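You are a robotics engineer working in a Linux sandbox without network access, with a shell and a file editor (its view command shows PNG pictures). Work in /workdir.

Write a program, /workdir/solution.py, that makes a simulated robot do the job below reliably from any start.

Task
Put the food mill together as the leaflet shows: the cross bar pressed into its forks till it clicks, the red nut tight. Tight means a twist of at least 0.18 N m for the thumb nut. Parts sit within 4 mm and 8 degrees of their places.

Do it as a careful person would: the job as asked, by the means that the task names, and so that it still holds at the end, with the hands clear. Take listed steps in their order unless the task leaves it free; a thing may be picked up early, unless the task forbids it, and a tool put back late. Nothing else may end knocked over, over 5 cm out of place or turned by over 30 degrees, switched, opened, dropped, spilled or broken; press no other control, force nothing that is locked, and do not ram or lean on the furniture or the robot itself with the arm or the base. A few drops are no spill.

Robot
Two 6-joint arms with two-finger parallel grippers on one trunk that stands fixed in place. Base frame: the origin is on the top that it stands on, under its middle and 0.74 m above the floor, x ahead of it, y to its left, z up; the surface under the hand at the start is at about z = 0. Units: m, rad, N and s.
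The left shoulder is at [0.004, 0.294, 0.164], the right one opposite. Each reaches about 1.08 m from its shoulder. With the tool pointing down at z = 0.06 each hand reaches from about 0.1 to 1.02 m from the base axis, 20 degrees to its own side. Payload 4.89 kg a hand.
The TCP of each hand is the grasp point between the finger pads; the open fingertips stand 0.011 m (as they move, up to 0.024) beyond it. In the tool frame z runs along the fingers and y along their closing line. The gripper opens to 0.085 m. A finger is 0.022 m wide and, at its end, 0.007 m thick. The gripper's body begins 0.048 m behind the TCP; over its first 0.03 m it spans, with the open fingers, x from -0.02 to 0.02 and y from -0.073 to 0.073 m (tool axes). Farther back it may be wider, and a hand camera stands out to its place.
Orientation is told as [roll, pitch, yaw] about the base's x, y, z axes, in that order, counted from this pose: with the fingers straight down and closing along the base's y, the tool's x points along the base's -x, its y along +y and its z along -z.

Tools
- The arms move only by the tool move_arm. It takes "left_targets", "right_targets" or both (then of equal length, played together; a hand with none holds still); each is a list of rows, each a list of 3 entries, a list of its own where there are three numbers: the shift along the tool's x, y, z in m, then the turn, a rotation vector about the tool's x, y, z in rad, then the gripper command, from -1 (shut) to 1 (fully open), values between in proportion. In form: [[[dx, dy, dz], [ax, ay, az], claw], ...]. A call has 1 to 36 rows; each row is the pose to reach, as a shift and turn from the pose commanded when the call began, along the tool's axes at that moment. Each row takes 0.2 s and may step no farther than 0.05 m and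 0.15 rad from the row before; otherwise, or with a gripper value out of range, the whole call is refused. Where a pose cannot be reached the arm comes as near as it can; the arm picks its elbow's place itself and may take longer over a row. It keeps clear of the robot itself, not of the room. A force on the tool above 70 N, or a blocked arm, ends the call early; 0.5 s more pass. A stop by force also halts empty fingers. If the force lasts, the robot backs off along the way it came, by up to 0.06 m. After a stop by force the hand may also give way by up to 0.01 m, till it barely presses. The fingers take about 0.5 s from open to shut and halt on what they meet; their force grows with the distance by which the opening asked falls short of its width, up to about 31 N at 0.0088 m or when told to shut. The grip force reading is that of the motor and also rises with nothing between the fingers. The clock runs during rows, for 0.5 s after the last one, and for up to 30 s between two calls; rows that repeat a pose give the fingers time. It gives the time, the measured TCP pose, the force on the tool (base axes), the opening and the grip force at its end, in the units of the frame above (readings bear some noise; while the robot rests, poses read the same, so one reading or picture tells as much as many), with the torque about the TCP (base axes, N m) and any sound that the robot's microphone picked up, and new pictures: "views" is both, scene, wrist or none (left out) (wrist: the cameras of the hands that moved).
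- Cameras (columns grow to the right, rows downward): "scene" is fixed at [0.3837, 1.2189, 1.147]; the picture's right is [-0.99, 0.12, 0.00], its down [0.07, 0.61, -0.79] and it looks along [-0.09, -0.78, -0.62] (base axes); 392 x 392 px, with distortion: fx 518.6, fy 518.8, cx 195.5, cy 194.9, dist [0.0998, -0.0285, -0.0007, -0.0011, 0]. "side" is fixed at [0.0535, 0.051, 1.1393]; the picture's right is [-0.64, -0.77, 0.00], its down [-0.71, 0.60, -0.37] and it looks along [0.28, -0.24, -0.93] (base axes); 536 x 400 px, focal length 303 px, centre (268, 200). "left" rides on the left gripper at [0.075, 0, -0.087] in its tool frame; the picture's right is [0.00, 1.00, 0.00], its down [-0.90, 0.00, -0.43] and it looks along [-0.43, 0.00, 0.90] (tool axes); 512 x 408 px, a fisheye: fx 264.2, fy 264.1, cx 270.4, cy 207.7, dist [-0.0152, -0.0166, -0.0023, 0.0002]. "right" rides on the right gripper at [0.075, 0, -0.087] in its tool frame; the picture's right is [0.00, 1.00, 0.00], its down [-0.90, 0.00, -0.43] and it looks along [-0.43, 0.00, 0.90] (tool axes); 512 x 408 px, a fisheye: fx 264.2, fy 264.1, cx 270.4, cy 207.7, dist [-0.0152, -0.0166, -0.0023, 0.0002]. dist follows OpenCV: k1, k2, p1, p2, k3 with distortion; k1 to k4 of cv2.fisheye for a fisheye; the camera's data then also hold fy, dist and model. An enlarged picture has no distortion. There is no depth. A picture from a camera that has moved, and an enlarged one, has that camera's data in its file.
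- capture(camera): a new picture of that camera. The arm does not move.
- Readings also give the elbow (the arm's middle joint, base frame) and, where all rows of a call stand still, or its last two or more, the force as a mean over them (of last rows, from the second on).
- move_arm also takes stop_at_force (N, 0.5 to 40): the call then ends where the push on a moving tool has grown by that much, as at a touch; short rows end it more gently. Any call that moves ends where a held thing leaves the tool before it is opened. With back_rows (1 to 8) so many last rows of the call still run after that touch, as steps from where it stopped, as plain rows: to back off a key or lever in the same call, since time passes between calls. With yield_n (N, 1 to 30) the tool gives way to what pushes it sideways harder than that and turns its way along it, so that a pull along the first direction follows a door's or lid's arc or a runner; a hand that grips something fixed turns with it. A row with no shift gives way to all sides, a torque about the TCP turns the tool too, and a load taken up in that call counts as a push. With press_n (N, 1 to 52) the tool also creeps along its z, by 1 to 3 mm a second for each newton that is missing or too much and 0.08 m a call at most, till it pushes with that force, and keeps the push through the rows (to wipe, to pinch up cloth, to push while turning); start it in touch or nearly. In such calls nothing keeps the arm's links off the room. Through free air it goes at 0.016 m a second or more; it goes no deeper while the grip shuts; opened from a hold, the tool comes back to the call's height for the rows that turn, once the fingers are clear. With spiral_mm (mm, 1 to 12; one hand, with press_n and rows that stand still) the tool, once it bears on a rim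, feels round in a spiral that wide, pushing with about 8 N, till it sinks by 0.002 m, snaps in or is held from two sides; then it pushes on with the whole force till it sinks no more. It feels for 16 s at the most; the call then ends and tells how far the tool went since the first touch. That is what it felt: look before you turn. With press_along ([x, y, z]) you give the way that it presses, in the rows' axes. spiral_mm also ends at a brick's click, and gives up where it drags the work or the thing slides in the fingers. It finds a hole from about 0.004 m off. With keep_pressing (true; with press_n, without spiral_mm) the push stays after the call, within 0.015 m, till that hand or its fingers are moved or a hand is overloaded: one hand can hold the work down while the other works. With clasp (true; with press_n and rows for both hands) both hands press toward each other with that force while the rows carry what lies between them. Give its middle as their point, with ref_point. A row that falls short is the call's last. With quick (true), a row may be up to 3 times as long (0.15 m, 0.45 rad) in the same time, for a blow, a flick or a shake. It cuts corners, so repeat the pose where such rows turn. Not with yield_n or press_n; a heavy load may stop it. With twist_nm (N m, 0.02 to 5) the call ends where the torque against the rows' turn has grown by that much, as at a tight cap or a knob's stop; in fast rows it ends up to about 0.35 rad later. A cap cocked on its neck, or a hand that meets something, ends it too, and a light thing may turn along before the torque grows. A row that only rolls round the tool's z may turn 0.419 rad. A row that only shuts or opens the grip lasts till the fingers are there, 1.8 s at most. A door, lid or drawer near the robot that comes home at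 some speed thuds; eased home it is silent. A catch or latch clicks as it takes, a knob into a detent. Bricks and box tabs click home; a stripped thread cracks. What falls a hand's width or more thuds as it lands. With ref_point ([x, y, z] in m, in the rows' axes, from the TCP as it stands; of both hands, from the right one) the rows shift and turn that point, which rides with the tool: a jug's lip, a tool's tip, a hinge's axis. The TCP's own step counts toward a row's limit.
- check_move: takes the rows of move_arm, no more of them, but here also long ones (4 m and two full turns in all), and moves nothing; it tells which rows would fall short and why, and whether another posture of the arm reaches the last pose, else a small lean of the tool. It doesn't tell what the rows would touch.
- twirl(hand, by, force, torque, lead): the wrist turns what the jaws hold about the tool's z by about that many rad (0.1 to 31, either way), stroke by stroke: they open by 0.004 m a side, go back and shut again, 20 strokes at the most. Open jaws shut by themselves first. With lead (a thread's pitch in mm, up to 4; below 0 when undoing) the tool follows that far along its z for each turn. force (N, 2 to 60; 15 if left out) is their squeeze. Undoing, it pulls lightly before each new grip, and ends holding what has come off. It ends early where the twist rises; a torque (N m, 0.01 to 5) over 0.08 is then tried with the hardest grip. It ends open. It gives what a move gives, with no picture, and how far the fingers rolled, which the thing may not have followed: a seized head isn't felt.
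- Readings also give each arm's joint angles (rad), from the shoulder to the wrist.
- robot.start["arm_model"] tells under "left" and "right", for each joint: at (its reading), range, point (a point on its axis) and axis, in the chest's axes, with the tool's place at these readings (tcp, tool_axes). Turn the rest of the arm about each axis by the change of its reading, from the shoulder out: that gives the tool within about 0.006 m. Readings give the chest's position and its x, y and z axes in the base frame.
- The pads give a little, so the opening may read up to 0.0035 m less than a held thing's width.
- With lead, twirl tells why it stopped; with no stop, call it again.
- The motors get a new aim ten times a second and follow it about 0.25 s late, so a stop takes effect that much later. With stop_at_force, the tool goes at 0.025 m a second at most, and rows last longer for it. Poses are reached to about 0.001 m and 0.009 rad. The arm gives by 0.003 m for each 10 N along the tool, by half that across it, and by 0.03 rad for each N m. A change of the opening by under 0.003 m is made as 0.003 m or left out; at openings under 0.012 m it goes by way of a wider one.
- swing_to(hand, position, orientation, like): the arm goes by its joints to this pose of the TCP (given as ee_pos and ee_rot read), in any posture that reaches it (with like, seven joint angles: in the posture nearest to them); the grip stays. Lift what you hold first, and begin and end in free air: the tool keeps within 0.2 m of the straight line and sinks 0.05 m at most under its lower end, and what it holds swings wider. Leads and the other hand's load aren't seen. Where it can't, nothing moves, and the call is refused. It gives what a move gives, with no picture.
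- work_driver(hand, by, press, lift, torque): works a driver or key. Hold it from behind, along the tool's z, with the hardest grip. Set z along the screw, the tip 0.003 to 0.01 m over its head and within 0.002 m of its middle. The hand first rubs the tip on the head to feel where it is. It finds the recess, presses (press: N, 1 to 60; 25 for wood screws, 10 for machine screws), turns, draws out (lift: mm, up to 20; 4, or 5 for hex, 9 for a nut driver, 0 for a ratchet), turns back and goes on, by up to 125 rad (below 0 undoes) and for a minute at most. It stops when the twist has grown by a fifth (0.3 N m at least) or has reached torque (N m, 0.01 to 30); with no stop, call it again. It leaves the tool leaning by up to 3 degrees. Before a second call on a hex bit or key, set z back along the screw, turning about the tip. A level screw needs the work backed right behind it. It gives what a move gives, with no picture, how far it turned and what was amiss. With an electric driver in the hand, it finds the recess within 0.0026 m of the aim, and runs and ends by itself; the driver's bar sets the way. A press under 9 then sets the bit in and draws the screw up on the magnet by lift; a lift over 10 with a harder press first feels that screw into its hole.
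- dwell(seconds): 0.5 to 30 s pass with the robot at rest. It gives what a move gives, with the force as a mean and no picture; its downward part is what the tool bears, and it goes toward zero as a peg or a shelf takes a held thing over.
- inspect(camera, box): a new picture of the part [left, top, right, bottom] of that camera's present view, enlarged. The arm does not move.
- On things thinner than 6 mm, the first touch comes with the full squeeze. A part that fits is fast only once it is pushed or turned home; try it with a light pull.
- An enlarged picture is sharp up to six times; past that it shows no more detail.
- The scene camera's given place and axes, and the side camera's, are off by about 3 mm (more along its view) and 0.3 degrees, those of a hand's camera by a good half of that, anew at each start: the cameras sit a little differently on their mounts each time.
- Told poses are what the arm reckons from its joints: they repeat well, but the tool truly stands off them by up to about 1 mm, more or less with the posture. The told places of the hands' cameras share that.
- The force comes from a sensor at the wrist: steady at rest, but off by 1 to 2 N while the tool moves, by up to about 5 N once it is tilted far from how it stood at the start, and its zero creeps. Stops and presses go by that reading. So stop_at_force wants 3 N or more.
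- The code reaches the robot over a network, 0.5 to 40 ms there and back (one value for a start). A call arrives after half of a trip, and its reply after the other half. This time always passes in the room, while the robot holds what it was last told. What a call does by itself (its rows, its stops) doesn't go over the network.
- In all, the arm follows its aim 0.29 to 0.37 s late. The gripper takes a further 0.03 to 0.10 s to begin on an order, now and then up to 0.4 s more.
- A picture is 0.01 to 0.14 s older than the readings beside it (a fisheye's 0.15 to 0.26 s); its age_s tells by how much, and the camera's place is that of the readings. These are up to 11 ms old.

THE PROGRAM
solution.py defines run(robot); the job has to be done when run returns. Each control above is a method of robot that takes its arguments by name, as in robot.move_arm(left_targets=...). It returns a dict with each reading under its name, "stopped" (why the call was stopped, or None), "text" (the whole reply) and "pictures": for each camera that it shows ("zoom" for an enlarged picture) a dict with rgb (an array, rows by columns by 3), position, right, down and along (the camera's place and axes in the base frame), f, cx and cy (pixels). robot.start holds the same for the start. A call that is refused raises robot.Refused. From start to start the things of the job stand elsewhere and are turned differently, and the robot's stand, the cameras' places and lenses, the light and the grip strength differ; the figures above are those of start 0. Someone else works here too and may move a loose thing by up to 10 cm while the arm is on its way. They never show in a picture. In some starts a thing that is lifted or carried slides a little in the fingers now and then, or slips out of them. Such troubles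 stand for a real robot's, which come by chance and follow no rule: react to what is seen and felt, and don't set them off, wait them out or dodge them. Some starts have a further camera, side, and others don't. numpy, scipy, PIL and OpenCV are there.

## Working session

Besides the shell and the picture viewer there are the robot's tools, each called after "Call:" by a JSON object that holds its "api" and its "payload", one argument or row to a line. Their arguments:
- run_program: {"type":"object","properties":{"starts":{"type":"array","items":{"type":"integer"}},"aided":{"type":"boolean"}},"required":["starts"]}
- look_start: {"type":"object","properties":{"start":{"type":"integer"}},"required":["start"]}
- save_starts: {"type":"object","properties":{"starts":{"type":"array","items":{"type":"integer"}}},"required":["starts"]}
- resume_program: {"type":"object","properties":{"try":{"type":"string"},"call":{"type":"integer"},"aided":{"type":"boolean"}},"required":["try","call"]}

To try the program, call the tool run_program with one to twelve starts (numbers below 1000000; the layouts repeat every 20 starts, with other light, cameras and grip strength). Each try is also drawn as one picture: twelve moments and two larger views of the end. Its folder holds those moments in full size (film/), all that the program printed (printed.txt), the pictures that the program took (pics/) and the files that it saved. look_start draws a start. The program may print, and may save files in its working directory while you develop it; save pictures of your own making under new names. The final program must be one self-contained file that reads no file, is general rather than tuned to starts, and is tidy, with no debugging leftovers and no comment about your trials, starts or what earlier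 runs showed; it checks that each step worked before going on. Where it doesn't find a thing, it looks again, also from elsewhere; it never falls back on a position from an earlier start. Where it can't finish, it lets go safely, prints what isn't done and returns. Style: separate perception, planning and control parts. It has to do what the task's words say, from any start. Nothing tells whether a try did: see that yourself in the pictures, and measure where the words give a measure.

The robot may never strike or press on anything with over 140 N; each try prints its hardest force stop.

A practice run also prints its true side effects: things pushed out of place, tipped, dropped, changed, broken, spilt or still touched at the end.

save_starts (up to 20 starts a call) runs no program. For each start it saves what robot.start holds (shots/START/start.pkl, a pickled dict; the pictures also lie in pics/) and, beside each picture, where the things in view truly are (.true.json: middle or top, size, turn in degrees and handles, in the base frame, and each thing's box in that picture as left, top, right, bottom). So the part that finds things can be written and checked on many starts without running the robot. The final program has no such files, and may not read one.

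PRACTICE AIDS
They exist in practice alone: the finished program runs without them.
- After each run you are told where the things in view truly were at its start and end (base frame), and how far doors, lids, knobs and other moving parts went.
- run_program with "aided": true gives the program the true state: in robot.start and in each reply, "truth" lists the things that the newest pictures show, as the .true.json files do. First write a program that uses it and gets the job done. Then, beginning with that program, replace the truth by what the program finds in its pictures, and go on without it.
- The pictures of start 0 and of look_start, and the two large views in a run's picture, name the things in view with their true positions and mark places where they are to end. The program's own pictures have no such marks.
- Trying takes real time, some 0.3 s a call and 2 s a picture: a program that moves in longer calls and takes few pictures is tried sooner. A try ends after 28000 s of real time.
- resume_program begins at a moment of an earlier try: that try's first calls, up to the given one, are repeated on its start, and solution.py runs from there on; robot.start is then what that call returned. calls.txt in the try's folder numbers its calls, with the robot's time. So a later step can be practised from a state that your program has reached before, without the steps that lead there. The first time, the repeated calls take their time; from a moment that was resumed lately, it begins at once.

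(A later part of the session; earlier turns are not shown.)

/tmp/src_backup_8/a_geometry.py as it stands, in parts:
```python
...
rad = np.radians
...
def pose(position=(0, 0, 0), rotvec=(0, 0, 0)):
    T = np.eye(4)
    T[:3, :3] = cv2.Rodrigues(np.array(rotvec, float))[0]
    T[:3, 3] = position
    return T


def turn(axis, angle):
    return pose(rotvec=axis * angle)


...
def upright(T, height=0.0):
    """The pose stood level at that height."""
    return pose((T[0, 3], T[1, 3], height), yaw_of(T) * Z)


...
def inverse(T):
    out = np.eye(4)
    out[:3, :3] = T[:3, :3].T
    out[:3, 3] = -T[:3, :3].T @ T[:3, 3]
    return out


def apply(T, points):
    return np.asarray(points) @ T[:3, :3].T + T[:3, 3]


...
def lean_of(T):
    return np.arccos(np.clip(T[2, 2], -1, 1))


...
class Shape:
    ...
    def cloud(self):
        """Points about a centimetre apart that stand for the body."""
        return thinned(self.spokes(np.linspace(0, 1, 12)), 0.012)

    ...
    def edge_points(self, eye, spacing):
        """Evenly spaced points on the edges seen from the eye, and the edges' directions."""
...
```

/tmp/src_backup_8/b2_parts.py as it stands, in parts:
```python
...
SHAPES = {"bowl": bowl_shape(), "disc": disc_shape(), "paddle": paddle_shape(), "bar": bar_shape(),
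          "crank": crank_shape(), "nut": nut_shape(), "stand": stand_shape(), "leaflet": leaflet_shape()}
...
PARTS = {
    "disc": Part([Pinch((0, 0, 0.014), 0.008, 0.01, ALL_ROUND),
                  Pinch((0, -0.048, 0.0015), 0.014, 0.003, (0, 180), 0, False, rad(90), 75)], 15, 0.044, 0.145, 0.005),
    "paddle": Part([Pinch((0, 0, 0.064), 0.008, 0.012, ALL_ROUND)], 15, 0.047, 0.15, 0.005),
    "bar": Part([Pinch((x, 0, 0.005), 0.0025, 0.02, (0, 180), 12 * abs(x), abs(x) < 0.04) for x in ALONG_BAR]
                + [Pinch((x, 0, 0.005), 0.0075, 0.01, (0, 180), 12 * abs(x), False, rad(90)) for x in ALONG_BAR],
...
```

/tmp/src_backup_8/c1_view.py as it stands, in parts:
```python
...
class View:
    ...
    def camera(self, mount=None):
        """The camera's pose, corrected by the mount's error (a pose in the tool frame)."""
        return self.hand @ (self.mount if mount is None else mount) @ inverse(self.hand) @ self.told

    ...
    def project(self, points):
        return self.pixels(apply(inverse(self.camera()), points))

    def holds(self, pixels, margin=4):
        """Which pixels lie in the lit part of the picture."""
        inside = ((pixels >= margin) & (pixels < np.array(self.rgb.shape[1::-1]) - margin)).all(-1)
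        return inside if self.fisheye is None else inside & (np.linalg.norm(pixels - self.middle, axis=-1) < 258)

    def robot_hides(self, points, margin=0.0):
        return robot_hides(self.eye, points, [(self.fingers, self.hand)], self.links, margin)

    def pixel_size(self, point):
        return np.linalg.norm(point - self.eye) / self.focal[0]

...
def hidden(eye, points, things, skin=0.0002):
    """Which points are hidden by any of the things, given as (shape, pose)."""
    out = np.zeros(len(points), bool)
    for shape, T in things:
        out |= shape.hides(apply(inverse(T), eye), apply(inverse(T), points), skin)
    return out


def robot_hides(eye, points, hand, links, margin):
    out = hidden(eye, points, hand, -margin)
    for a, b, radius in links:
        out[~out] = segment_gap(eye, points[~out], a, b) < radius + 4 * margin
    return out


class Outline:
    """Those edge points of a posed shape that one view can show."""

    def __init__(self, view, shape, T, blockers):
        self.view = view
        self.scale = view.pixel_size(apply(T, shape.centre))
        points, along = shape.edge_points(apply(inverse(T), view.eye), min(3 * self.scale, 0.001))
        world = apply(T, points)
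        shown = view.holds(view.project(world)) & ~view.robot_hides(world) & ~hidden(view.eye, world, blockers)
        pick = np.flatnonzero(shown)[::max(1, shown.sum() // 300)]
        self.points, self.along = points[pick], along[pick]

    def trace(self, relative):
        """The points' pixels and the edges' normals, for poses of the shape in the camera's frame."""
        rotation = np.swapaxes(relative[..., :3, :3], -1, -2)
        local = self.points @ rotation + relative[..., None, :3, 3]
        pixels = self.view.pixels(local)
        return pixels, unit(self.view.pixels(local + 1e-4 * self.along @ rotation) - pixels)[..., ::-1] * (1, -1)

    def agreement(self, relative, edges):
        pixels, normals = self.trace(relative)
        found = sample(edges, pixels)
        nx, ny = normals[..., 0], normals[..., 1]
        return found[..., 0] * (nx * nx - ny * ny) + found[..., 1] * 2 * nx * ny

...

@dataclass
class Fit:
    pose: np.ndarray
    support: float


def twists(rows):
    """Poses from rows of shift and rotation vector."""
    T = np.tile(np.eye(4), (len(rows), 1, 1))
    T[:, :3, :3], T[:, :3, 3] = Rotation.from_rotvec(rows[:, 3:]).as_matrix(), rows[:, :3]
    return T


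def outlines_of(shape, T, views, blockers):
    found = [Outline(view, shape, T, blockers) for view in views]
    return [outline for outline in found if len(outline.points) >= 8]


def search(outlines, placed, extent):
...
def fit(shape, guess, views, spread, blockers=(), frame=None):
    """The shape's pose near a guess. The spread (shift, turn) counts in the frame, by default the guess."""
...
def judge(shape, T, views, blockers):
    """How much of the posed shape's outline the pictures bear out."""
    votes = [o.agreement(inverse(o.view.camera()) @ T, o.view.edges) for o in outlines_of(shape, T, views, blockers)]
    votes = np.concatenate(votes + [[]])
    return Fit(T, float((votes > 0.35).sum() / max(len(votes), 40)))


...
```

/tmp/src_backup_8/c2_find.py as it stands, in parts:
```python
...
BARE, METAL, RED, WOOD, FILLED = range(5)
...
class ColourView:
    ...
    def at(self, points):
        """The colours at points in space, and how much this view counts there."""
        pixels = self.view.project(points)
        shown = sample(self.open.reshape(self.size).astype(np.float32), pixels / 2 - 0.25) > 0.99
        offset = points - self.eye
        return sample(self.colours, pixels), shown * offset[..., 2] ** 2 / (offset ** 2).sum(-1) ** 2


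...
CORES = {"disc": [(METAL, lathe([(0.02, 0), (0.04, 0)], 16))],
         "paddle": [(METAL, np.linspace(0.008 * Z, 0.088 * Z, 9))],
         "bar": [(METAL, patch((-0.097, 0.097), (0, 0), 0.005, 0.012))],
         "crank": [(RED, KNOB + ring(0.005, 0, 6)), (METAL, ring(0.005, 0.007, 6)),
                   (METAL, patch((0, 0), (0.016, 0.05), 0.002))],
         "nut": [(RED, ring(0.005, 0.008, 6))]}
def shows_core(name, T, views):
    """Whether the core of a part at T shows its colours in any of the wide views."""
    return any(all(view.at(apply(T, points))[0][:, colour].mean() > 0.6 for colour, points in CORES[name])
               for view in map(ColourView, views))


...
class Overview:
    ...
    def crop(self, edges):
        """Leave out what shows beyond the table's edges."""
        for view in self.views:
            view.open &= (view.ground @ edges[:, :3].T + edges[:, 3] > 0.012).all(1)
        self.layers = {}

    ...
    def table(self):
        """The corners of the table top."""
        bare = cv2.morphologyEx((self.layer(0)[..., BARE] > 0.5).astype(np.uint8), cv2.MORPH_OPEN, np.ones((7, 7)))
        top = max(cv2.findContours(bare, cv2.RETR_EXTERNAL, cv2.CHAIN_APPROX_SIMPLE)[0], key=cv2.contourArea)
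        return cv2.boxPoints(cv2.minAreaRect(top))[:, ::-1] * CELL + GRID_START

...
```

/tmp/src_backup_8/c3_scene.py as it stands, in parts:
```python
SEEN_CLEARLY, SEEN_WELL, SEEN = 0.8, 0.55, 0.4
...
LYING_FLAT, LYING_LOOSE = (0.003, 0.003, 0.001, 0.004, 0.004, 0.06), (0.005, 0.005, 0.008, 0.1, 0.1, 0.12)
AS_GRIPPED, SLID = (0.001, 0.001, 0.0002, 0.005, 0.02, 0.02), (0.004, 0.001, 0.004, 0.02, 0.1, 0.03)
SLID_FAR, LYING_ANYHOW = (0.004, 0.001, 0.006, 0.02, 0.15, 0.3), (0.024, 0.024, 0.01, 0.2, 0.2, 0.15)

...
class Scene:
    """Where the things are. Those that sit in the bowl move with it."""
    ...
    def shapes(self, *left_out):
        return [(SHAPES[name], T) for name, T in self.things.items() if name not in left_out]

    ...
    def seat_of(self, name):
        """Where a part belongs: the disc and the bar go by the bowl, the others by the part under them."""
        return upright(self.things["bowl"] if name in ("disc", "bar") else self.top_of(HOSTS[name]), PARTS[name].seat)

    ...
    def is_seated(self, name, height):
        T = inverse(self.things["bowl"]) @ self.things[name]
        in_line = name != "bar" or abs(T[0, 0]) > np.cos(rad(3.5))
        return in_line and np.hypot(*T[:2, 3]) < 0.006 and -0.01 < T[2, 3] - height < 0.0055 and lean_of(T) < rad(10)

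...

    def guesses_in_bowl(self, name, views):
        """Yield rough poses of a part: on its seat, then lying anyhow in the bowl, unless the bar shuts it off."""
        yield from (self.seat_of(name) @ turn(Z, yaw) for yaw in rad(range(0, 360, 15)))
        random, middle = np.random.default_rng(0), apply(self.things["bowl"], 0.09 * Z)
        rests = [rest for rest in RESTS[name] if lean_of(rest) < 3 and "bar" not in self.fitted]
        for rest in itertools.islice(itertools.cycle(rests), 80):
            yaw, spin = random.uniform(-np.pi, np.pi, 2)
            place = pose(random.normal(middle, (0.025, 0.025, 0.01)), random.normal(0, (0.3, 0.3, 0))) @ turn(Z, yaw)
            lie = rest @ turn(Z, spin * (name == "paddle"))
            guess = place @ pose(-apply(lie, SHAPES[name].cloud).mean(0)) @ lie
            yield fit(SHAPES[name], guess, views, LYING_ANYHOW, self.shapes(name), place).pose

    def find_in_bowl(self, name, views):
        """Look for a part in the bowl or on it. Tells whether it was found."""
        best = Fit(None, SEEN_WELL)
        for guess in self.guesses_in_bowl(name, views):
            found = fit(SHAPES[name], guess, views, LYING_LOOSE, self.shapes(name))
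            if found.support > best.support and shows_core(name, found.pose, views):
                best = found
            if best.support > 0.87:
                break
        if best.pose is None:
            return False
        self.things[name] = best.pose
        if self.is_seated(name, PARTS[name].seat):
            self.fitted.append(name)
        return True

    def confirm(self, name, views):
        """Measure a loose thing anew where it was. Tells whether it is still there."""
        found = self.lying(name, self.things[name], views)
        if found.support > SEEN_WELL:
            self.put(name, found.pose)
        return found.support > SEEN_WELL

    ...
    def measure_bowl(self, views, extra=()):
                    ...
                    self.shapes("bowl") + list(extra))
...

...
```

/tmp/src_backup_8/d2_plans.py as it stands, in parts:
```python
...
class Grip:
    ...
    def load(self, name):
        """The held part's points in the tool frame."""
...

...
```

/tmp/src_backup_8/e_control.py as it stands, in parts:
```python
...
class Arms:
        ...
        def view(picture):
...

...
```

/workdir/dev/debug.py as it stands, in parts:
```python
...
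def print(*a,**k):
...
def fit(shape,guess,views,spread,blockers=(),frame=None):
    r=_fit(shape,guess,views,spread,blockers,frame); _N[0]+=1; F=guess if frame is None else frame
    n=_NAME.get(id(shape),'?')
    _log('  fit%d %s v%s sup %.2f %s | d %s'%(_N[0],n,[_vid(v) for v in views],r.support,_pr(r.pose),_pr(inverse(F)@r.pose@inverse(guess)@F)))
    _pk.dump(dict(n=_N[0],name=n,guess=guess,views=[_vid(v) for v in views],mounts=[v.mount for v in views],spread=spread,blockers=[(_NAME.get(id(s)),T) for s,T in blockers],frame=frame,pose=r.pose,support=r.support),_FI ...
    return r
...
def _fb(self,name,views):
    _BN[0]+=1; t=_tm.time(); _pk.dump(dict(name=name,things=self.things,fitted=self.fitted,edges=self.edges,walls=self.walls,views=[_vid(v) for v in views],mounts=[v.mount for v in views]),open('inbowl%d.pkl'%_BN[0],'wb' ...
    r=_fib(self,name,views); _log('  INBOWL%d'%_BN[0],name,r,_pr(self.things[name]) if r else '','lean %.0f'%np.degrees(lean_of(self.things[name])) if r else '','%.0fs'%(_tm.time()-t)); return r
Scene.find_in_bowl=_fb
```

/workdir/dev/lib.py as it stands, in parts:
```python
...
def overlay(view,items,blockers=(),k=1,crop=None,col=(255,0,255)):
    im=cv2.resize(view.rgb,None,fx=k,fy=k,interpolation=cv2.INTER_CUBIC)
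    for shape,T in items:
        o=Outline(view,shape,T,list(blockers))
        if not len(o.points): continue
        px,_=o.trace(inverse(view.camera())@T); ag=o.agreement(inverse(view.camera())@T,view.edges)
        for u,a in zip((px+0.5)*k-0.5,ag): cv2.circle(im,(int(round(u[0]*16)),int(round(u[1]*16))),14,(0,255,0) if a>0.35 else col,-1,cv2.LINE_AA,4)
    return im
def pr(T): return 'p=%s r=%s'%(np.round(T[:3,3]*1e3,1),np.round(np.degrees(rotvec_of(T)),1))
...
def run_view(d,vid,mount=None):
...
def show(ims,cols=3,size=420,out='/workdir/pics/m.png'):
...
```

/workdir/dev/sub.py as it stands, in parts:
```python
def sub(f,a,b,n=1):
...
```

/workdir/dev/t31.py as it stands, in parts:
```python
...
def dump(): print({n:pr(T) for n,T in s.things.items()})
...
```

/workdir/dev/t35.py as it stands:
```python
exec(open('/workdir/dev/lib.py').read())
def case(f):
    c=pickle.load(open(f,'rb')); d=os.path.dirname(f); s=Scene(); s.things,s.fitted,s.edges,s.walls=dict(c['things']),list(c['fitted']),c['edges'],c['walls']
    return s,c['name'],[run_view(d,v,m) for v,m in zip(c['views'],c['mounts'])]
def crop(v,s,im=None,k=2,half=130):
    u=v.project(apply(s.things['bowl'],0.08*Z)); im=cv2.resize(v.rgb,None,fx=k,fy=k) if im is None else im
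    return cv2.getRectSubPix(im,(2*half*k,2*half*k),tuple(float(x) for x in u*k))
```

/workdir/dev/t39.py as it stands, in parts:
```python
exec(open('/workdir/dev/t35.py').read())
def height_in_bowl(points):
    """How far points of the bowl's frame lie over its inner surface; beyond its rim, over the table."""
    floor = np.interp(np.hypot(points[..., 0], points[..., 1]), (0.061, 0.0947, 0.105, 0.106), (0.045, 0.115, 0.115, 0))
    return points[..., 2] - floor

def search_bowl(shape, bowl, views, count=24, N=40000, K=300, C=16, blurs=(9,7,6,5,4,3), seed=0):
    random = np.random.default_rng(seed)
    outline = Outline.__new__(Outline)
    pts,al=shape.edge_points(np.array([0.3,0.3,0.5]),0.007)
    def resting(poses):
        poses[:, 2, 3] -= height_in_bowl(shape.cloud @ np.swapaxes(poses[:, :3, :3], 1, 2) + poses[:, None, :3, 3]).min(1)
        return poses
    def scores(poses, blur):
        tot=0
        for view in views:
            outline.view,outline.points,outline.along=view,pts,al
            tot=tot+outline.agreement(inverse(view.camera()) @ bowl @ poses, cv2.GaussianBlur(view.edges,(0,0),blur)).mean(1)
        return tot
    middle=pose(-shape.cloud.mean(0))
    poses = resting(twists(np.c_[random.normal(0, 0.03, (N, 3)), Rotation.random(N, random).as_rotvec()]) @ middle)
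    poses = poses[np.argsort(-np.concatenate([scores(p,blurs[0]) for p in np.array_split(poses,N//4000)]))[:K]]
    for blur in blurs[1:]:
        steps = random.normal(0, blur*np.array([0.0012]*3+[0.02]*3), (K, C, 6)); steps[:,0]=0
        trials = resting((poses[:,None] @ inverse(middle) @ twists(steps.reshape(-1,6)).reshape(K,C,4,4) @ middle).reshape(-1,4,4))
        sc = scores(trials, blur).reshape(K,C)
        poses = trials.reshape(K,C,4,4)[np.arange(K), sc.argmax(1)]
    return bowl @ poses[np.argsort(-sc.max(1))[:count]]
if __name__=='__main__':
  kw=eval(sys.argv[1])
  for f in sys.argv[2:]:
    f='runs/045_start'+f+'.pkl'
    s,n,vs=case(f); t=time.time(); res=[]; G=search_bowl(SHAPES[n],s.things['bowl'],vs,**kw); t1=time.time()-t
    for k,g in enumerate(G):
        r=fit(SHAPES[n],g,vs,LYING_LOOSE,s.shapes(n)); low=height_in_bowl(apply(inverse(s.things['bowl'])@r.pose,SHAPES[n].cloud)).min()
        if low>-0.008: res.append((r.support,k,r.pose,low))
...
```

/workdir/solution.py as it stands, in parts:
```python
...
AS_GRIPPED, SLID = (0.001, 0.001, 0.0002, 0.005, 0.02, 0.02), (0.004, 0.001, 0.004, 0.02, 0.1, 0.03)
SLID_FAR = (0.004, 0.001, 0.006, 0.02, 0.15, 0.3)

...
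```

```bash
cd /workdir && python - <<'EOF'
exec(open('/workdir/dev/sub.py').read())
sub('c1_view.py','''class Outline:
    """Those edge points of a posed shape that one view can show."""

    def __init__(self, view, shape, T, blockers):
        self.view = view
        self.scale = view.pixel_size(apply(T, shape.centre))
        points, along = shape.edge_points(apply(inverse(T), view.eye), min(3 * self.scale, 0.001))
        world = apply(T, points)
        shown = view.holds(view.project(world)) & ~view.robot_hides(world) & ~hidden(view.eye, world, blockers)
        pick = np.flatnonzero(shown)[::max(1, shown.sum() // 300)]
        self.points, self.along = points[pick], along[pick]
''','''@dataclass
class Outline:
    """Points on a shape's edges, with the edges' directions, to be laid over a view."""
    view: View
    points: np.ndarray
    along: np.ndarray
    scale: float = None     # a pixel's size at the shape

    @classmethod
    def shown(cls, view, shape, T, blockers):
        """Those edge points of a posed shape that the view can show."""
        scale = view.pixel_size(apply(T, shape.centre))
        points, along = shape.edge_points(apply(inverse(T), view.eye), min(3 * scale, 0.001))
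        world = apply(T, points)
        shown = view.holds(view.project(world)) & ~view.robot_hides(world) & ~hidden(view.eye, world, blockers)
        pick = np.flatnonzero(shown)[::max(1, shown.sum() // 300)]
        return cls(view, points[pick], along[pick], scale)
''')
sub('c1_view.py','found = [Outline(view, shape, T, blockers) for view in views]','found = [Outline.shown(view, shape, T, blockers) for view in views]')
sub('/workdir/dev/lib.py','o=Outline(view,shape,T,list(blockers))','o=Outline.shown(view,shape,T,list(blockers))')
open('src/c2_find.py','a').write('''

def height_in_bowl(points):
    """How far points of the bowl's frame lie over its inner surface or, beyond its rim, over the table."""
    radii = np.hypot(points[..., 0], points[..., 1])
    return points[..., 2] - np.interp(radii, (0.061, 0.0947, 0.105, 0.106), (0.045, 0.115, 0.115, 0))


def fallen_poses(shape, bowl, views):
    """Of the ways in which a shape can lie in the bowl or across it, those that suit the pictures' edges best."""
    random, middle = np.random.default_rng(0), pose(shape.cloud.mean(0))
    outlines = [Outline(view, *shape.edge_points(np.array([0.3, 0.3, 0.5]), 0.007)) for view in views]

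    def dropped(poses):
        points = shape.cloud @ np.swapaxes(poses[..., :3, :3], -1, -2) + poses[..., None, :3, 3]
        poses[..., 2, 3] -= height_in_bowl(points).min(-1)
        return poses

    def scores(poses, blur):
        blurred = [cv2.GaussianBlur(view.edges, (0, 0), blur) for view in views]
        return sum(outline.agreement(inverse(outline.view.camera()) @ bowl @ poses, edges).mean(-1)
                   for outline, edges in zip(outlines, blurred))

    poses = twists(np.c_[random.normal(0, 0.03, (80000, 3)), Rotation.random(80000, random).as_rotvec()])
    poses = dropped(poses[poses[:, 2, 2] > 0] @ inverse(middle))
    poses = poses[np.argsort(-np.concatenate([scores(some, 9) for some in np.array_split(poses, 10)]))[:300]]
    for blur in (7, 6, 5, 4, 3):
        steps = random.normal(0, blur * np.repeat((0.0012, 0.02), 3), (len(poses) * 16, 6))
        steps[::16] = 0
        trials = dropped(poses[:, None] @ middle @ twists(steps).reshape(-1, 16, 4, 4) @ inverse(middle))
        merits = scores(trials, blur)
        poses = trials[np.arange(len(poses)), merits.argmax(1)][np.argsort(-merits.max(1))]
    return list(bowl @ poses[:24])
''')
s=open('src/c3_scene.py').read()
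a=s.index('    def guesses_in_bowl'); b=s.index('    def confirm')
s=s[:a]+'''    def find_in_bowl(self, name, views):
        """Look for a part on its seat and, unless the bar shuts it off, in the bowl. Tells whether it was found."""
        shape, bowl = SHAPES[name], self.things["bowl"]
        guesses = [self.seat_of(name) @ turn(Z, yaw) for yaw in rad(range(0, 360, 15))]
        if "bar" not in self.fitted:
            guesses += fallen_poses(shape, bowl, views)
        fits = [fit(shape, guess, views, LYING_LOOSE, self.shapes(name)) for guess in guesses]
        for found in sorted(fits, key=lambda found: -found.support):
            in_wall = height_in_bowl(apply(inverse(bowl) @ found.pose, shape.cloud)).min() < -0.008
            if found.support > SEEN_WELL and not in_wall and shows_core(name, found.pose, views):
                self.things[name] = found.pose
                if self.is_seated(name, PARTS[name].seat):
                    self.fitted.append(name)
                return True
        return False

'''+s[b:]
s=s.replace('SLID_FAR, LYING_ANYHOW = (0.004, 0.001, 0.006, 0.02, 0.15, 0.3), (0.024, 0.024, 0.01, 0.2, 0.2, 0.15)','SLID_FAR = (0.004, 0.001, 0.006, 0.02, 0.15, 0.3)')
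open('src/c3_scene.py','w').write(s)
EOF
cat > dev/t40.py <<'EOF'
exec(open('/workdir/dev/t35.py').read())
for f in sys.argv[1:]:
    s,n,vs=case(f); t=time.time(); s.things.pop(n,None); r=s.find_in_bowl(n,vs)
    sup=judge(SHAPES[n],s.things[n],vs,s.shapes(n)).support if r else 0
    print(f[9:-4],n,s.fitted,r,'%.0fs'%(time.time()-t),'sup %.2f'%sup,pr(inverse(s.things['bowl'])@s.things[n])+' lean %.0f'%np.degrees(lean_of(s.things[n])) if r else '',flush=True)
    im=crop(vs[1 if len(vs)>1 else 0],s,overlay(vs[1 if len(vs)>1 else 0],[(SHAPES[n],s.things[n])] if r else [],s.shapes(n),2))
    cv2.putText(im,f[9:-4]+' '+n+' %.2f'%sup,(5,20),0,0.7,(0,0,255),2); pickle.dump(im,open(f[:-4]+'.im','wb'))
EOF
export OMP_NUM_THREADS=1; L=$(ls runs/045_*/inbowl*.pkl); A=$(echo "$L" | awk 'NR%2==1'); B=$(echo "$L" | awk 'NR%2==0'); (python dev/t40.py $A > /tmp/a.txt 2>&1 &  python dev/t40.py $B > /tmp/b.txt 2>&1; wait); sort /tmp/a.txt /tmp/b.txt
```

```text
start20/inbowl1 paddle ['disc'] False 32s sup 0.00 
start20/inbowl2 paddle ['disc'] False 31s sup 0.00 
start21/inbowl1 disc [] True 32s sup 0.90 p=[11.2 11.4 54.9] r=[  6.4 -13.9  41.3] lean 15
start21/inbowl2 paddle ['disc'] True 32s sup 0.73 p=[-27.8  25.9  96. ] r=[123.2 -70.2  87.3] lean 116
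start21/inbowl3 bar ['disc', 'paddle'] True 29s sup 0.91 p=[ 34.5  39.9 115.9] r=[  6.7  -3.6 -58.1] lean 7
start21/inbowl4 bar ['disc', 'paddle'] True 30s sup 0.89 p=[ 34.1  39.4 116. ] r=[  3.4  -1.6 -58.2] lean 4
start21/inbowl5 crank ['disc', 'paddle', 'bar'] False 15s sup 0.00 
start21/inbowl6 crank ['disc', 'paddle', 'bar'] False 15s sup 0.00 
start21/inbowl7 crank ['disc', 'paddle', 'bar'] False 16s sup 0.00 
start21/inbowl8 crank ['disc', 'paddle', 'bar'] False 16s sup 0.00 
start23/inbowl1 bar ['disc', 'paddle'] True 30s sup 0.86 p=[ 48.2 -15.5  96.1] r=[ -2.1 -29.6  16.1] lean 30
start23/inbowl2 nut ['disc', 'paddle', 'bar', 'crank'] False 6s sup 0.00 
start23/inbowl3 nut ['disc', 'paddle', 'bar', 'crank'] False 6s sup 0.00 
start23/inbowl4 nut ['disc', 'paddle', 'bar', 'crank'] False 6s sup 0.00 
start23/inbowl5 nut ['disc', 'paddle', 'bar', 'crank'] False 5s sup 0.00 
start24/inbowl1 paddle ['disc'] False 30s sup 0.00 
start24/inbowl2 nut ['disc', 'paddle', 'bar', 'crank'] False 5s sup 0.00 
start24/inbowl3 nut ['disc', 'paddle', 'bar', 'crank'] False 5s sup 0.00 
start26/inbowl1 paddle ['disc'] True 32s sup 0.67 p=[66.7 -5.3 86.3] r=[-75.1 -11.  162.3] lean 50
start26/inbowl2 paddle ['disc'] True 31s sup 0.66 p=[66.8 -5.4 87. ] r=[-75.7 -10.5 162.5] lean 50
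start26/inbowl3 paddle ['disc'] True 33s sup 0.68 p=[66.9 -5.3 87. ] r=[  7.  -50.   -0.4] lean 50
start26/inbowl4 paddle ['disc'] True 32s sup 0.66 p=[66.8 -5.4 86.6] r=[  6.9 -49.7  -0.4] lean 50
start29/inbowl1 paddle ['disc'] True 33s sup 0.69 p=[-48.2  38.7  83.9] r=[ 58.4   5.  119.8] lean 48
start29/inbowl2 bar ['disc', 'paddle'] True 32s sup 0.86 p=[ 35.8 -22.8  90.9] r=[ -2.6 -24.9  -5.2] lean 25
start29/inbowl3 crank ['disc', 'paddle', 'bar'] False 16s sup 0.00 
start29/inbowl4 nut ['disc', 'paddle', 'bar', 'crank'] False 6s sup 0.00 
start29/inbowl5 nut ['disc', 'paddle', 'bar', 'crank'] False 6s sup 0.00 
```

```bash
cd /workdir && cat > dev/t41.py <<'EOF'
exec(open('/workdir/dev/t35.py').read())
ims=[]
for f in sys.argv[1:]:
    f='runs/045_start'+f+'.pkl'; s,n,vs=case(f); res=pickle.load(open(f[:-4]+'.res','rb')); T=res[0][2]
    print(f,n,'%.2f'%res[0][0],pr(inverse(s.things['bowl'])@T),'lean %.0f'%np.degrees(lean_of(T)),shows_core(n,T,vs),[ '%.2f'%v.at(apply(T,CORES[n][0][1]))[0][:,METAL].mean() for v in map(ColourView,vs)])
    for v in vs: ims.append(crop(v,s,overlay(v,[(SHAPES[n],T)],s.shapes(n),2)))
show(ims,3,400)
EOF
OMP_NUM_THREADS=1 python dev/t41.py 20/inbowl1 24/inbowl1 21/inbowl2
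```

```text
runs/045_start20/inbowl1.pkl paddle 0.62 p=[ 37.4   7.9 101.6] r=[-105.8  -71.1   55.4] lean 118 True ['1.00', '1.00', '1.00']
runs/045_start24/inbowl1.pkl paddle 0.62 p=[-26.6 -30.1  92.6] r=[-117.7  -42.3  -65.5] lean 113 True ['1.00', '1.00', '1.00']
runs/045_start21/inbowl2.pkl paddle 0.73 p=[-27.9  25.7  96.7] r=[ 56.9 101.5 -16.4] lean 116 True ['1.00', '1.00', '1.00']
```

View /workdir/pics/m.png

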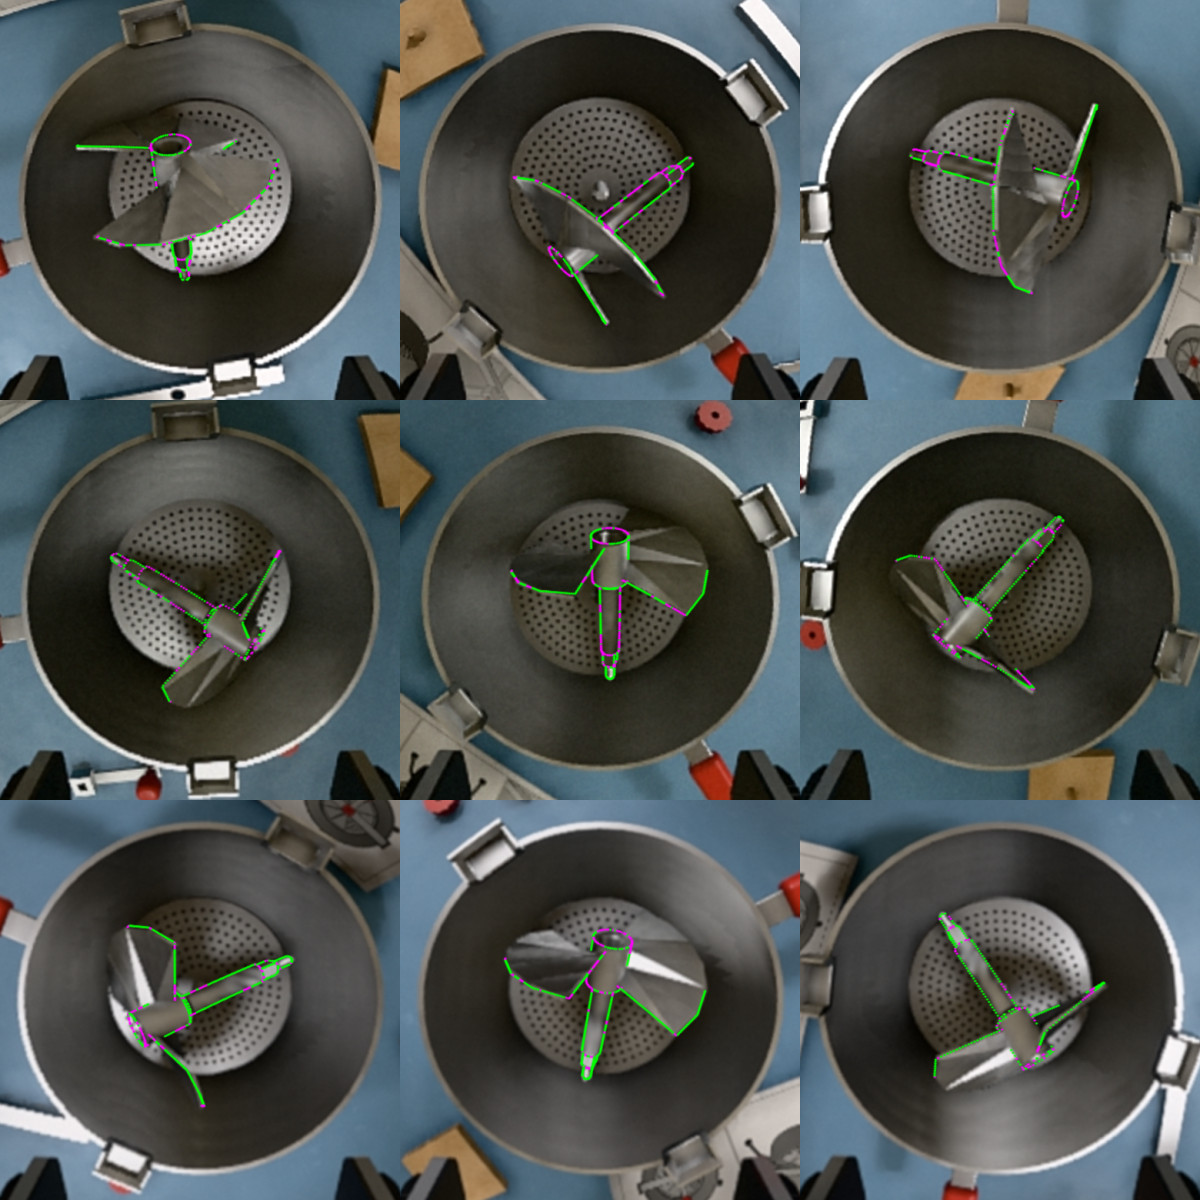

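```bash
cd /workdir && python - <<'EOF'
exec(open('/workdir/dev/sub.py').read())
sub('c2_find.py','''    poses = twists(np.c_[random.normal(0, 0.03, (80000, 3)), Rotation.random(80000, random).as_rotvec()])
    poses = dropped(poses[poses[:, 2, 2] > 0] @ inverse(middle))
''','''    poses = twists(np.c_[random.normal(0, 0.03, (50000, 3)), Rotation.random(50000, random).as_rotvec()])
    poses = dropped(poses[poses[:, 2, 2] > np.cos(rad(130))] @ inverse(middle))
''')
EOF
export OMP_NUM_THREADS=1; p(){ for k in "$@"; do echo runs/045_start$k.pkl; done; }; (python dev/t40.py $(p 20/inbowl1 21/inbowl1 21/inbowl3 24/inbowl1 26/inbowl3 29/inbowl1) > /tmp/a.txt 2>&1 &  python dev/t40.py $(p 20/inbowl2 21/inbowl2 21/inbowl4 23/inbowl1 26/inbowl1 29/inbowl2) > /tmp/b.txt 2>&1; wait); sort /tmp/a.txt /tmp/b.txt; cat dev/t34.py
```

```text
start20/inbowl1 paddle ['disc'] True 35s sup 0.62 p=[ 37.3   8.6 102.1] r=[-107.   -70.7   56.1] lean 119
start20/inbowl2 paddle ['disc'] True 35s sup 0.63 p=[ 37.3   7.1 100.5] r=[-105.4  -70.1   55.7] lean 118
start21/inbowl1 disc [] True 34s sup 0.90 p=[11.2 11.4 54.9] r=[  17.     2.4 -104. ] lean 15
start21/inbowl2 paddle ['disc'] True 35s sup 0.73 p=[-27.8  25.9  96. ] r=[123.3 -70.2  87.1] lean 116
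start21/inbowl3 bar ['disc', 'paddle'] True 33s sup 0.90 p=[ 34.7  39.8 115.9] r=[  7.6  -3.8 -58.1] lean 8
start21/inbowl4 bar ['disc', 'paddle'] True 32s sup 0.89 p=[ 34.5  39.8 116.2] r=[  7.   -3.6 -58.1] lean 7
start23/inbowl1 bar ['disc', 'paddle'] True 32s sup 0.85 p=[ 47.9 -14.1  95.6] r=[  39.5    9.1 -156.6] lean 29
start24/inbowl1 paddle ['disc'] True 36s sup 0.63 p=[-26.6 -30.   92.1] r=[-117.4  -42.4  -65.8] lean 113
start26/inbowl1 paddle ['disc'] True 35s sup 0.66 p=[66.8 -5.3 86.3] r=[-75.3 -10.6 162.7] lean 50
start26/inbowl3 paddle ['disc'] True 37s sup 0.67 p=[67.  -5.3 86.5] r=[-75.7 -10.5 162.7] lean 50
start29/inbowl1 paddle ['disc'] True 35s sup 0.68 p=[-48.1  38.7  84. ] r=[ 58.3   5.1 119.8] lean 48
start29/inbowl2 bar ['disc', 'paddle'] True 33s sup 0.86 p=[ 35.8 -22.7  90.6] r=[-37.8   3.2 170.8] lean 25
exec(open('/workdir/dev/rp.py').read())
d='runs/043_start98'
def V(names): return [pic_view(f'{d}/pics/{n}.png',mount=m[n.split('_')[1]]) for n in names.split()]
s=Scene(); s.things,s.edges,s.walls,m=pickle.load(open('/tmp/s98.pkl','rb')); s.fitted=['disc','paddle']
vs=V('239_left 241_left 243_left 247_right 249_right 251_right'); print('missing',s.update(vs))
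vs=V('231_left 233_left 236_left'); s.measure_bowl(vs); t=time.time()
print(s.find_in_bowl('bar',vs),pr(s.things['bar']),time.time()-t)
room=Room(dict(s.things),s.walls,{k:REST_POSTURES[0] for k in SIDES},{k:0.085 for k in SIDES})
b=plan_transfer(room,'bar',s.seat_of('bar'),[]); print(b and (b.side,b.aim,pr(b.grip.pose)))
```

```bash
cd /workdir && cat > dev/t42.py <<'EOF'
exec(open('/workdir/dev/t35.py').read())
# empty bowl (calibration views) and bowls holding another part
for d in sys.argv[1:]:
    st=pickle.load(open(f'{d}/state1.pkl','rb')); vs=[run_view(d,k,st['mounts']['left']) for k in (6,7,8)]
    for n in ('disc','paddle','bar'):
        s=Scene(); s.things={'bowl':st['things']['bowl']}
        if n!='disc': s.things['disc']=pose((1,1,0)); s.things['paddle']=s.things['disc']; s.seat_of=lambda name,s=s: upright(s.things['bowl'],PARTS[name].seat)
        ok=s.measure_bowl(vs); r=s.find_in_bowl(n,vs)
        print(d,n,ok,r,(pr(inverse(s.things['bowl'])@s.things[n]),judge(SHAPES[n],s.things[n],vs,s.shapes(n)).support) if r else '',flush=True)
EOF
export OMP_NUM_THREADS=1; (python dev/t42.py runs/045_start20 runs/045_start23 runs/045_start26 > /tmp/a.txt 2>&1 & (python dev/t34.py; python dev/t42.py runs/045_start21 runs/045_start24) > /tmp/b.txt 2>&1; wait); cat /tmp/a.txt /tmp/b.txt
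```

```text
runs/045_start20 disc True False 
runs/045_start20 paddle True False 
runs/045_start20 bar True True ('p=[138.6  10.4  68.5] r=[ -49.5 -106.3   33.7]', 0.6413890857547838)
runs/045_start23 disc True False 
runs/045_start23 paddle True False 
runs/045_start23 bar True False 
runs/045_start26 disc True False 
runs/045_start26 paddle True False 
runs/045_start26 bar True False 
missing ['bar']
True p=[239.7  70.3 101.5] r=[ -29.2   -1.6 -116.9] 32.90044093132019
('right', 'fit', 'p=[ 3.3 -0.  28.1] r=[-179.     0.    18.8]')
runs/045_start21 disc True False 
runs/045_start21 paddle True False 
runs/045_start21 bar True True ('p=[-108.2   39.3   99.4] r=[140.6 -12.1  73.5]', 0.581605049594229)
runs/045_start24 disc True False 
runs/045_start24 paddle True False 
runs/045_start24 bar True False 
```

```bash
cd /workdir && python - <<'EOF'
exec(open('/workdir/dev/sub.py').read())
sub('c3_scene.py','''        for found in sorted(fits, key=lambda found: -found.support):
            in_wall = height_in_bowl(apply(inverse(bowl) @ found.pose, shape.cloud)).min() < -0.008
            if found.support > SEEN_WELL and not in_wall and shows_core(name, found.pose, views):
''','''        for found in sorted(fits, key=lambda found: -found.support):
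            points = apply(inverse(bowl) @ found.pose, shape.cloud)
            possible = height_in_bowl(points).min() > -0.008 and np.hypot(*points.mean(0)[:2]) < 0.095
            seen = found.support > (0.7 if name == "bar" else SEEN_WELL)
            if possible and seen and shows_core(name, found.pose, views):
''')
EOF
grep -h "fit[0-9]* bar" runs/04[45]_start*/log.txt | awk '{for(i=1;i<=NF;i++) if($i=="sup") print $(i+1), $0}' | grep -E "p=\[ *[-0-9.]+ +[-0-9.]+ +11[5-9]\." | awk '{print $1}' | sort -n | uniq -c | tr '\n' ' '; sh dev/build.sh; awk 'length>120' src/*.py; python dev/unused.py
```

```text
      1 0.09       2 0.13       1 0.16       6 0.17       4 0.19       2 0.20       1 0.21       4 0.23       2 0.25       1 0.26       1 0.27       3 0.28       1 0.29       1 0.38       1 0.40       1 0.47       1 0.71       2 0.75       2 0.76       1 0.77       1 0.79       3 0.80       3 0.81       4 0.82       4 0.83       7 0.84       9 0.85      13 0.86       7 0.87       5 0.88       7 0.89       8 0.90       6 0.91       2 0.92 2235 solution.py
def run
local _wrap t
local g t
```

```bash
cd /workdir && sed -i "s/^SEED=.*/SEED=2/; s/^CHANCE=.*/CHANCE={'disc':0.4,'paddle':0.9,'bar':0.8}/; s/^MOST_TRIES=.*/MOST_TRIES=9/" dev/x_drop.py && cat src/[a-f]*.py dev/debug.py dev/x_drop.py > solution.py && python -m py_compile solution.py
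```

```text
(no output)
```

Call:
{"api": "run_program", "payload": {
  "starts": [20,24,27,31,33,38],
  "aided": true
}}

```text
start 20: the program ran to its end; ended at 972 s after 335 calls; force stops 0; side effects: none; picture: runs/046_start20/film.png
truly, at the start (base frame, m): food mill bowl middle [0.364, -0.022, 0.064], turned -3.0 degrees; sieve disc middle [0.112, -0.265, 0.014], turned -116.0 degrees; paddle middle [0.359, -0.376, 0.056], turned 4.0 degrees; mill crank middle [0.349, 0.205, 0.02], turned -127.0 degrees; cross bar middle [0.172, 0.007, 0.005], turned 89.0 degrees; thumb nut middle [0.172, -0.458, 0.008], turned -19.0 degrees; leaflet middle [0.628, -0.069, 0.133], turned -100.0 degrees; paddle stand middle [0.369, -0.253, 0.016], turned -114.0 degrees
truly, at the end (base frame, m): food mill bowl middle [0.365, -0.023, 0.064], turned -3.0 degrees; sieve disc middle [0.362, -0.066, 0.058], turned 109.0 degrees; paddle middle [0.362, -0.066, 0.103], turned 81.0 degrees; mill crank middle [0.364, -0.031, 0.15], turned -4.0 degrees; cross bar middle [0.362, -0.067, 0.121], turned 177.0 degrees; thumb nut middle [0.362, -0.066, 0.154], turned 160.0 degrees; paddle stand middle [0.369, -0.253, 0.016], turned -114.0 degrees; leaflet middle [0.628, -0.069, 0.133], turned -100.0 degrees
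Done: find the parts.
Trying again: the disc is gone from its place.
Trying again: HARNESS dropped the disc.
Done: fit the disc.
Trying again: HARNESS dropped the paddle.
Done: fit the paddle.
Trying again: HARNESS dropped the bar.
Done: fit the bar.
Done: click the bar home.
Done: fit the crank.
Trying again: the right arm didn't get through: it fell short.
Done: fit the nut.
Done: tighten the nut.

start 24: the program ran to its end; ended at 894 s after 296 calls; force stops 0; side effects: none; picture: runs/046_start24/film.png
truly, at the start (base frame, m): food mill bowl middle [0.424, 0.041, 0.064], turned -11.0 degrees; sieve disc middle [0.469, -0.352, 0.014], turned -116.0 degrees; paddle middle [0.315, -0.33, 0.056], turned 1.0 degrees; mill crank middle [0.257, 0.123, 0.02], turned 174.0 degrees; cross bar middle [0.266, 0.355, 0.005], turned 143.0 degrees; thumb nut middle [0.259, -0.04, 0.008], turned -91.0 degrees; paddle stand middle [0.485, -0.2, 0.016], turned -90.0 degrees; leaflet middle [0.701, 0.075, 0.133], turned -84.0 degrees
truly, at the end (base frame, m): food mill bowl middle [0.424, 0.04, 0.064], turned -11.0 degrees; sieve disc middle [0.416, -0.002, 0.058], turned -65.0 degrees; paddle middle [0.417, -0.002, 0.103], turned -120.0 degrees; mill crank middle [0.45, -0.017, 0.149], turned -114.0 degrees; cross bar middle [0.416, -0.003, 0.121], turned -11.0 degrees; thumb nut middle [0.418, -0.003, 0.154], turned -108.0 degrees; paddle stand middle [0.485, -0.2, 0.016], turned -90.0 degrees; leaflet middle [0.701, 0.075, 0.133], turned -84.0 degrees
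Done: find the parts.
Done: fit the disc.
Trying again: HARNESS dropped the paddle.
Done: fit the paddle.
Trying again: HARNESS dropped the bar.
Trying again: the fingers missed the bar.
Done: fit the bar.
Done: click the bar home.
Done: fit the crank.
Done: fit the nut.
Done: tighten the nut.

start 27: the program ran to its end; ended at 772 s after 252 calls; force stops 0; side effects: none; picture: runs/046_start27/film.png
truly, at the start (base frame, m): food mill bowl middle [0.25, 0.126, 0.064], turned -92.0 degrees; sieve disc middle [0.313, -0.118, 0.014], turned 101.0 degrees; paddle middle [0.471, -0.288, 0.056], turned 55.0 degrees; mill crank middle [0.522, 0.31, 0.02], turned 177.0 degrees; cross bar middle [0.3, 0.364, 0.005], turned 178.0 degrees; thumb nut middle [0.214, -0.252, 0.008], turned 23.0 degrees; leaflet middle [0.67, 0.098, 0.133], turned -87.0 degrees; paddle stand middle [0.485, -0.15, 0.016], turned -90.0 degrees
truly, at the end (base frame, m): food mill bowl middle [0.25, 0.126, 0.064], turned -92.0 degrees; sieve disc middle [0.205, 0.128, 0.058], turned 124.0 degrees; paddle middle [0.206, 0.129, 0.103], turned -179.0 degrees; mill crank middle [0.242, 0.133, 0.149], turned -83.0 degrees; cross bar middle [0.206, 0.128, 0.121], turned -92.0 degrees; thumb nut middle [0.208, 0.129, 0.154], turned 91.0 degrees; paddle stand middle [0.485, -0.15, 0.016], turned -90.0 degrees; leaflet middle [0.67, 0.098, 0.133], turned -87.0 degrees
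Done: find the parts.
Done: fit the disc.
Trying again: HARNESS dropped the paddle.
Done: fit the paddle.
Trying again: HARNESS dropped the bar.
Done: fit the bar.
Done: click the bar home.
Done: fit the crank.
Done: fit the nut.
Done: tighten the nut.

start 31: the program ran to its end; ended at 719 s after 244 calls; force stops 0; side effects: none; picture: runs/046_start31/film.png
truly, at the start (base frame, m): food mill bowl middle [0.418, 0.163, 0.064], turned -12.0 degrees; sieve disc middle [0.251, -0.245, 0.014], turned 8.0 degrees; paddle middle [0.458, -0.25, 0.056], turned -15.0 degrees; mill crank middle [0.24, 0.381, 0.02], turned 107.0 degrees; cross bar middle [0.167, 0.086, 0.005], turned -134.0 degrees; thumb nut middle [0.365, -0.057, 0.008], turned -83.0 degrees; leaflet middle [0.692, 0.133, 0.133], turned -86.0 degrees; paddle stand middle [0.435, -0.152, 0.016], turned -103.0 degrees
truly, at the end (base frame, m): food mill bowl middle [0.417, 0.163, 0.064], turned -12.0 degrees; sieve disc middle [0.407, 0.119, 0.058], turned 59.0 degrees; paddle middle [0.407, 0.12, 0.103], turned 69.0 degrees; mill crank middle [0.417, 0.155, 0.149], turned -16.0 degrees; cross bar middle [0.408, 0.12, 0.121], turned -12.0 degrees; thumb nut middle [0.408, 0.122, 0.154], turned 179.0 degrees; leaflet middle [0.692, 0.133, 0.133], turned -86.0 degrees; paddle stand middle [0.435, -0.152, 0.016], turned -103.0 degrees
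Done: find the parts.
Trying again: something slipped out of the left hand.
Done: fit the disc.
Trying again: HARNESS dropped the paddle.
Done: fit the paddle.
Done: fit the bar.
Done: click the bar home.
Done: fit the crank.
Done: fit the nut.
Done: tighten the nut.

start 33: the program ran to its end; ended at 767 s after 239 calls; force stops 0; side effects: none; picture: runs/046_start33/film.png
truly, at the start (base frame, m): food mill bowl middle [0.428, 0.001, 0.064], turned -12.0 degrees; sieve disc middle [0.285, -0.335, 0.014], turned -65.0 degrees; paddle middle [0.496, -0.389, 0.056], turned -42.0 degrees; mill crank middle [0.581, 0.278, 0.02], turned -10.0 degrees; cross bar middle [0.166, 0.167, 0.005], turned -148.0 degrees; thumb nut middle [0.237, -0.114, 0.008], turned 89.0 degrees; paddle stand middle [0.485, -0.25, 0.016], turned -90.0 degrees; leaflet middle [0.695, -0.056, 0.133], turned -91.0 degrees
truly, at the end (base frame, m): food mill bowl middle [0.428, 0.001, 0.064], turned -12.0 degrees; sieve disc middle [0.418, -0.041, 0.058], turned -20.0 degrees; paddle middle [0.419, -0.042, 0.103], turned -61.0 degrees; mill crank middle [0.44, -0.072, 0.149], turned -145.0 degrees; cross bar middle [0.419, -0.042, 0.121], turned 168.0 degrees; thumb nut middle [0.42, -0.044, 0.154], turned -119.0 degrees; paddle stand middle [0.485, -0.25, 0.016], turned -90.0 degrees; leaflet middle [0.695, -0.056, 0.133], turned -91.0 degrees
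Done: find the parts.
Done: fit the disc.
Trying again: HARNESS dropped the paddle.
Done: fit the paddle.
Trying again: HARNESS dropped the bar.
Done: fit the bar.
Done: click the bar home.
Done: fit the crank.
Done: fit the nut.
Done: tighten the nut.

start 38: the program ran to its end; ended at 727 s after 235 calls; force stops 0; side effects: none; picture: runs/046_start38/film.png
truly, at the start (base frame, m): food mill bowl middle [0.251, 0.094, 0.064], turned 89.0 degrees; sieve disc middle [0.091, -0.153, 0.014], turned 125.0 degrees; paddle middle [0.457, -0.197, 0.056], turned 176.0 degrees; mill crank middle [0.236, 0.348, 0.02], turned -158.0 degrees; cross bar middle [0.278, 0.235, 0.005], turned 0.0 degrees; thumb nut middle [0.235, -0.131, 0.008], turned -31.0 degrees; leaflet middle [0.585, 0.161, 0.133], turned -80.0 degrees; paddle stand middle [0.407, -0.134, 0.016], turned -75.0 degrees
truly, at the end (base frame, m): food mill bowl middle [0.251, 0.094, 0.064], turned 89.0 degrees; sieve disc middle [0.293, 0.094, 0.058], turned 66.0 degrees; paddle middle [0.294, 0.094, 0.103], turned 80.0 degrees; mill crank middle [0.297, 0.13, 0.149], turned -5.0 degrees; cross bar middle [0.295, 0.094, 0.121], turned -91.0 degrees; thumb nut middle [0.294, 0.095, 0.154], turned 71.0 degrees; leaflet middle [0.585, 0.161, 0.133], turned -80.0 degrees; paddle stand middle [0.407, -0.134, 0.016], turned -75.0 degrees
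Done: find the parts.
Done: fit the disc.
Trying again: the paddle has moved.
Trying again: HARNESS dropped the paddle.
Done: fit the paddle.
Done: fit the bar.
Done: click the bar home.
Done: fit the crank.
Done: fit the nut.
Done: tighten the nut.
```

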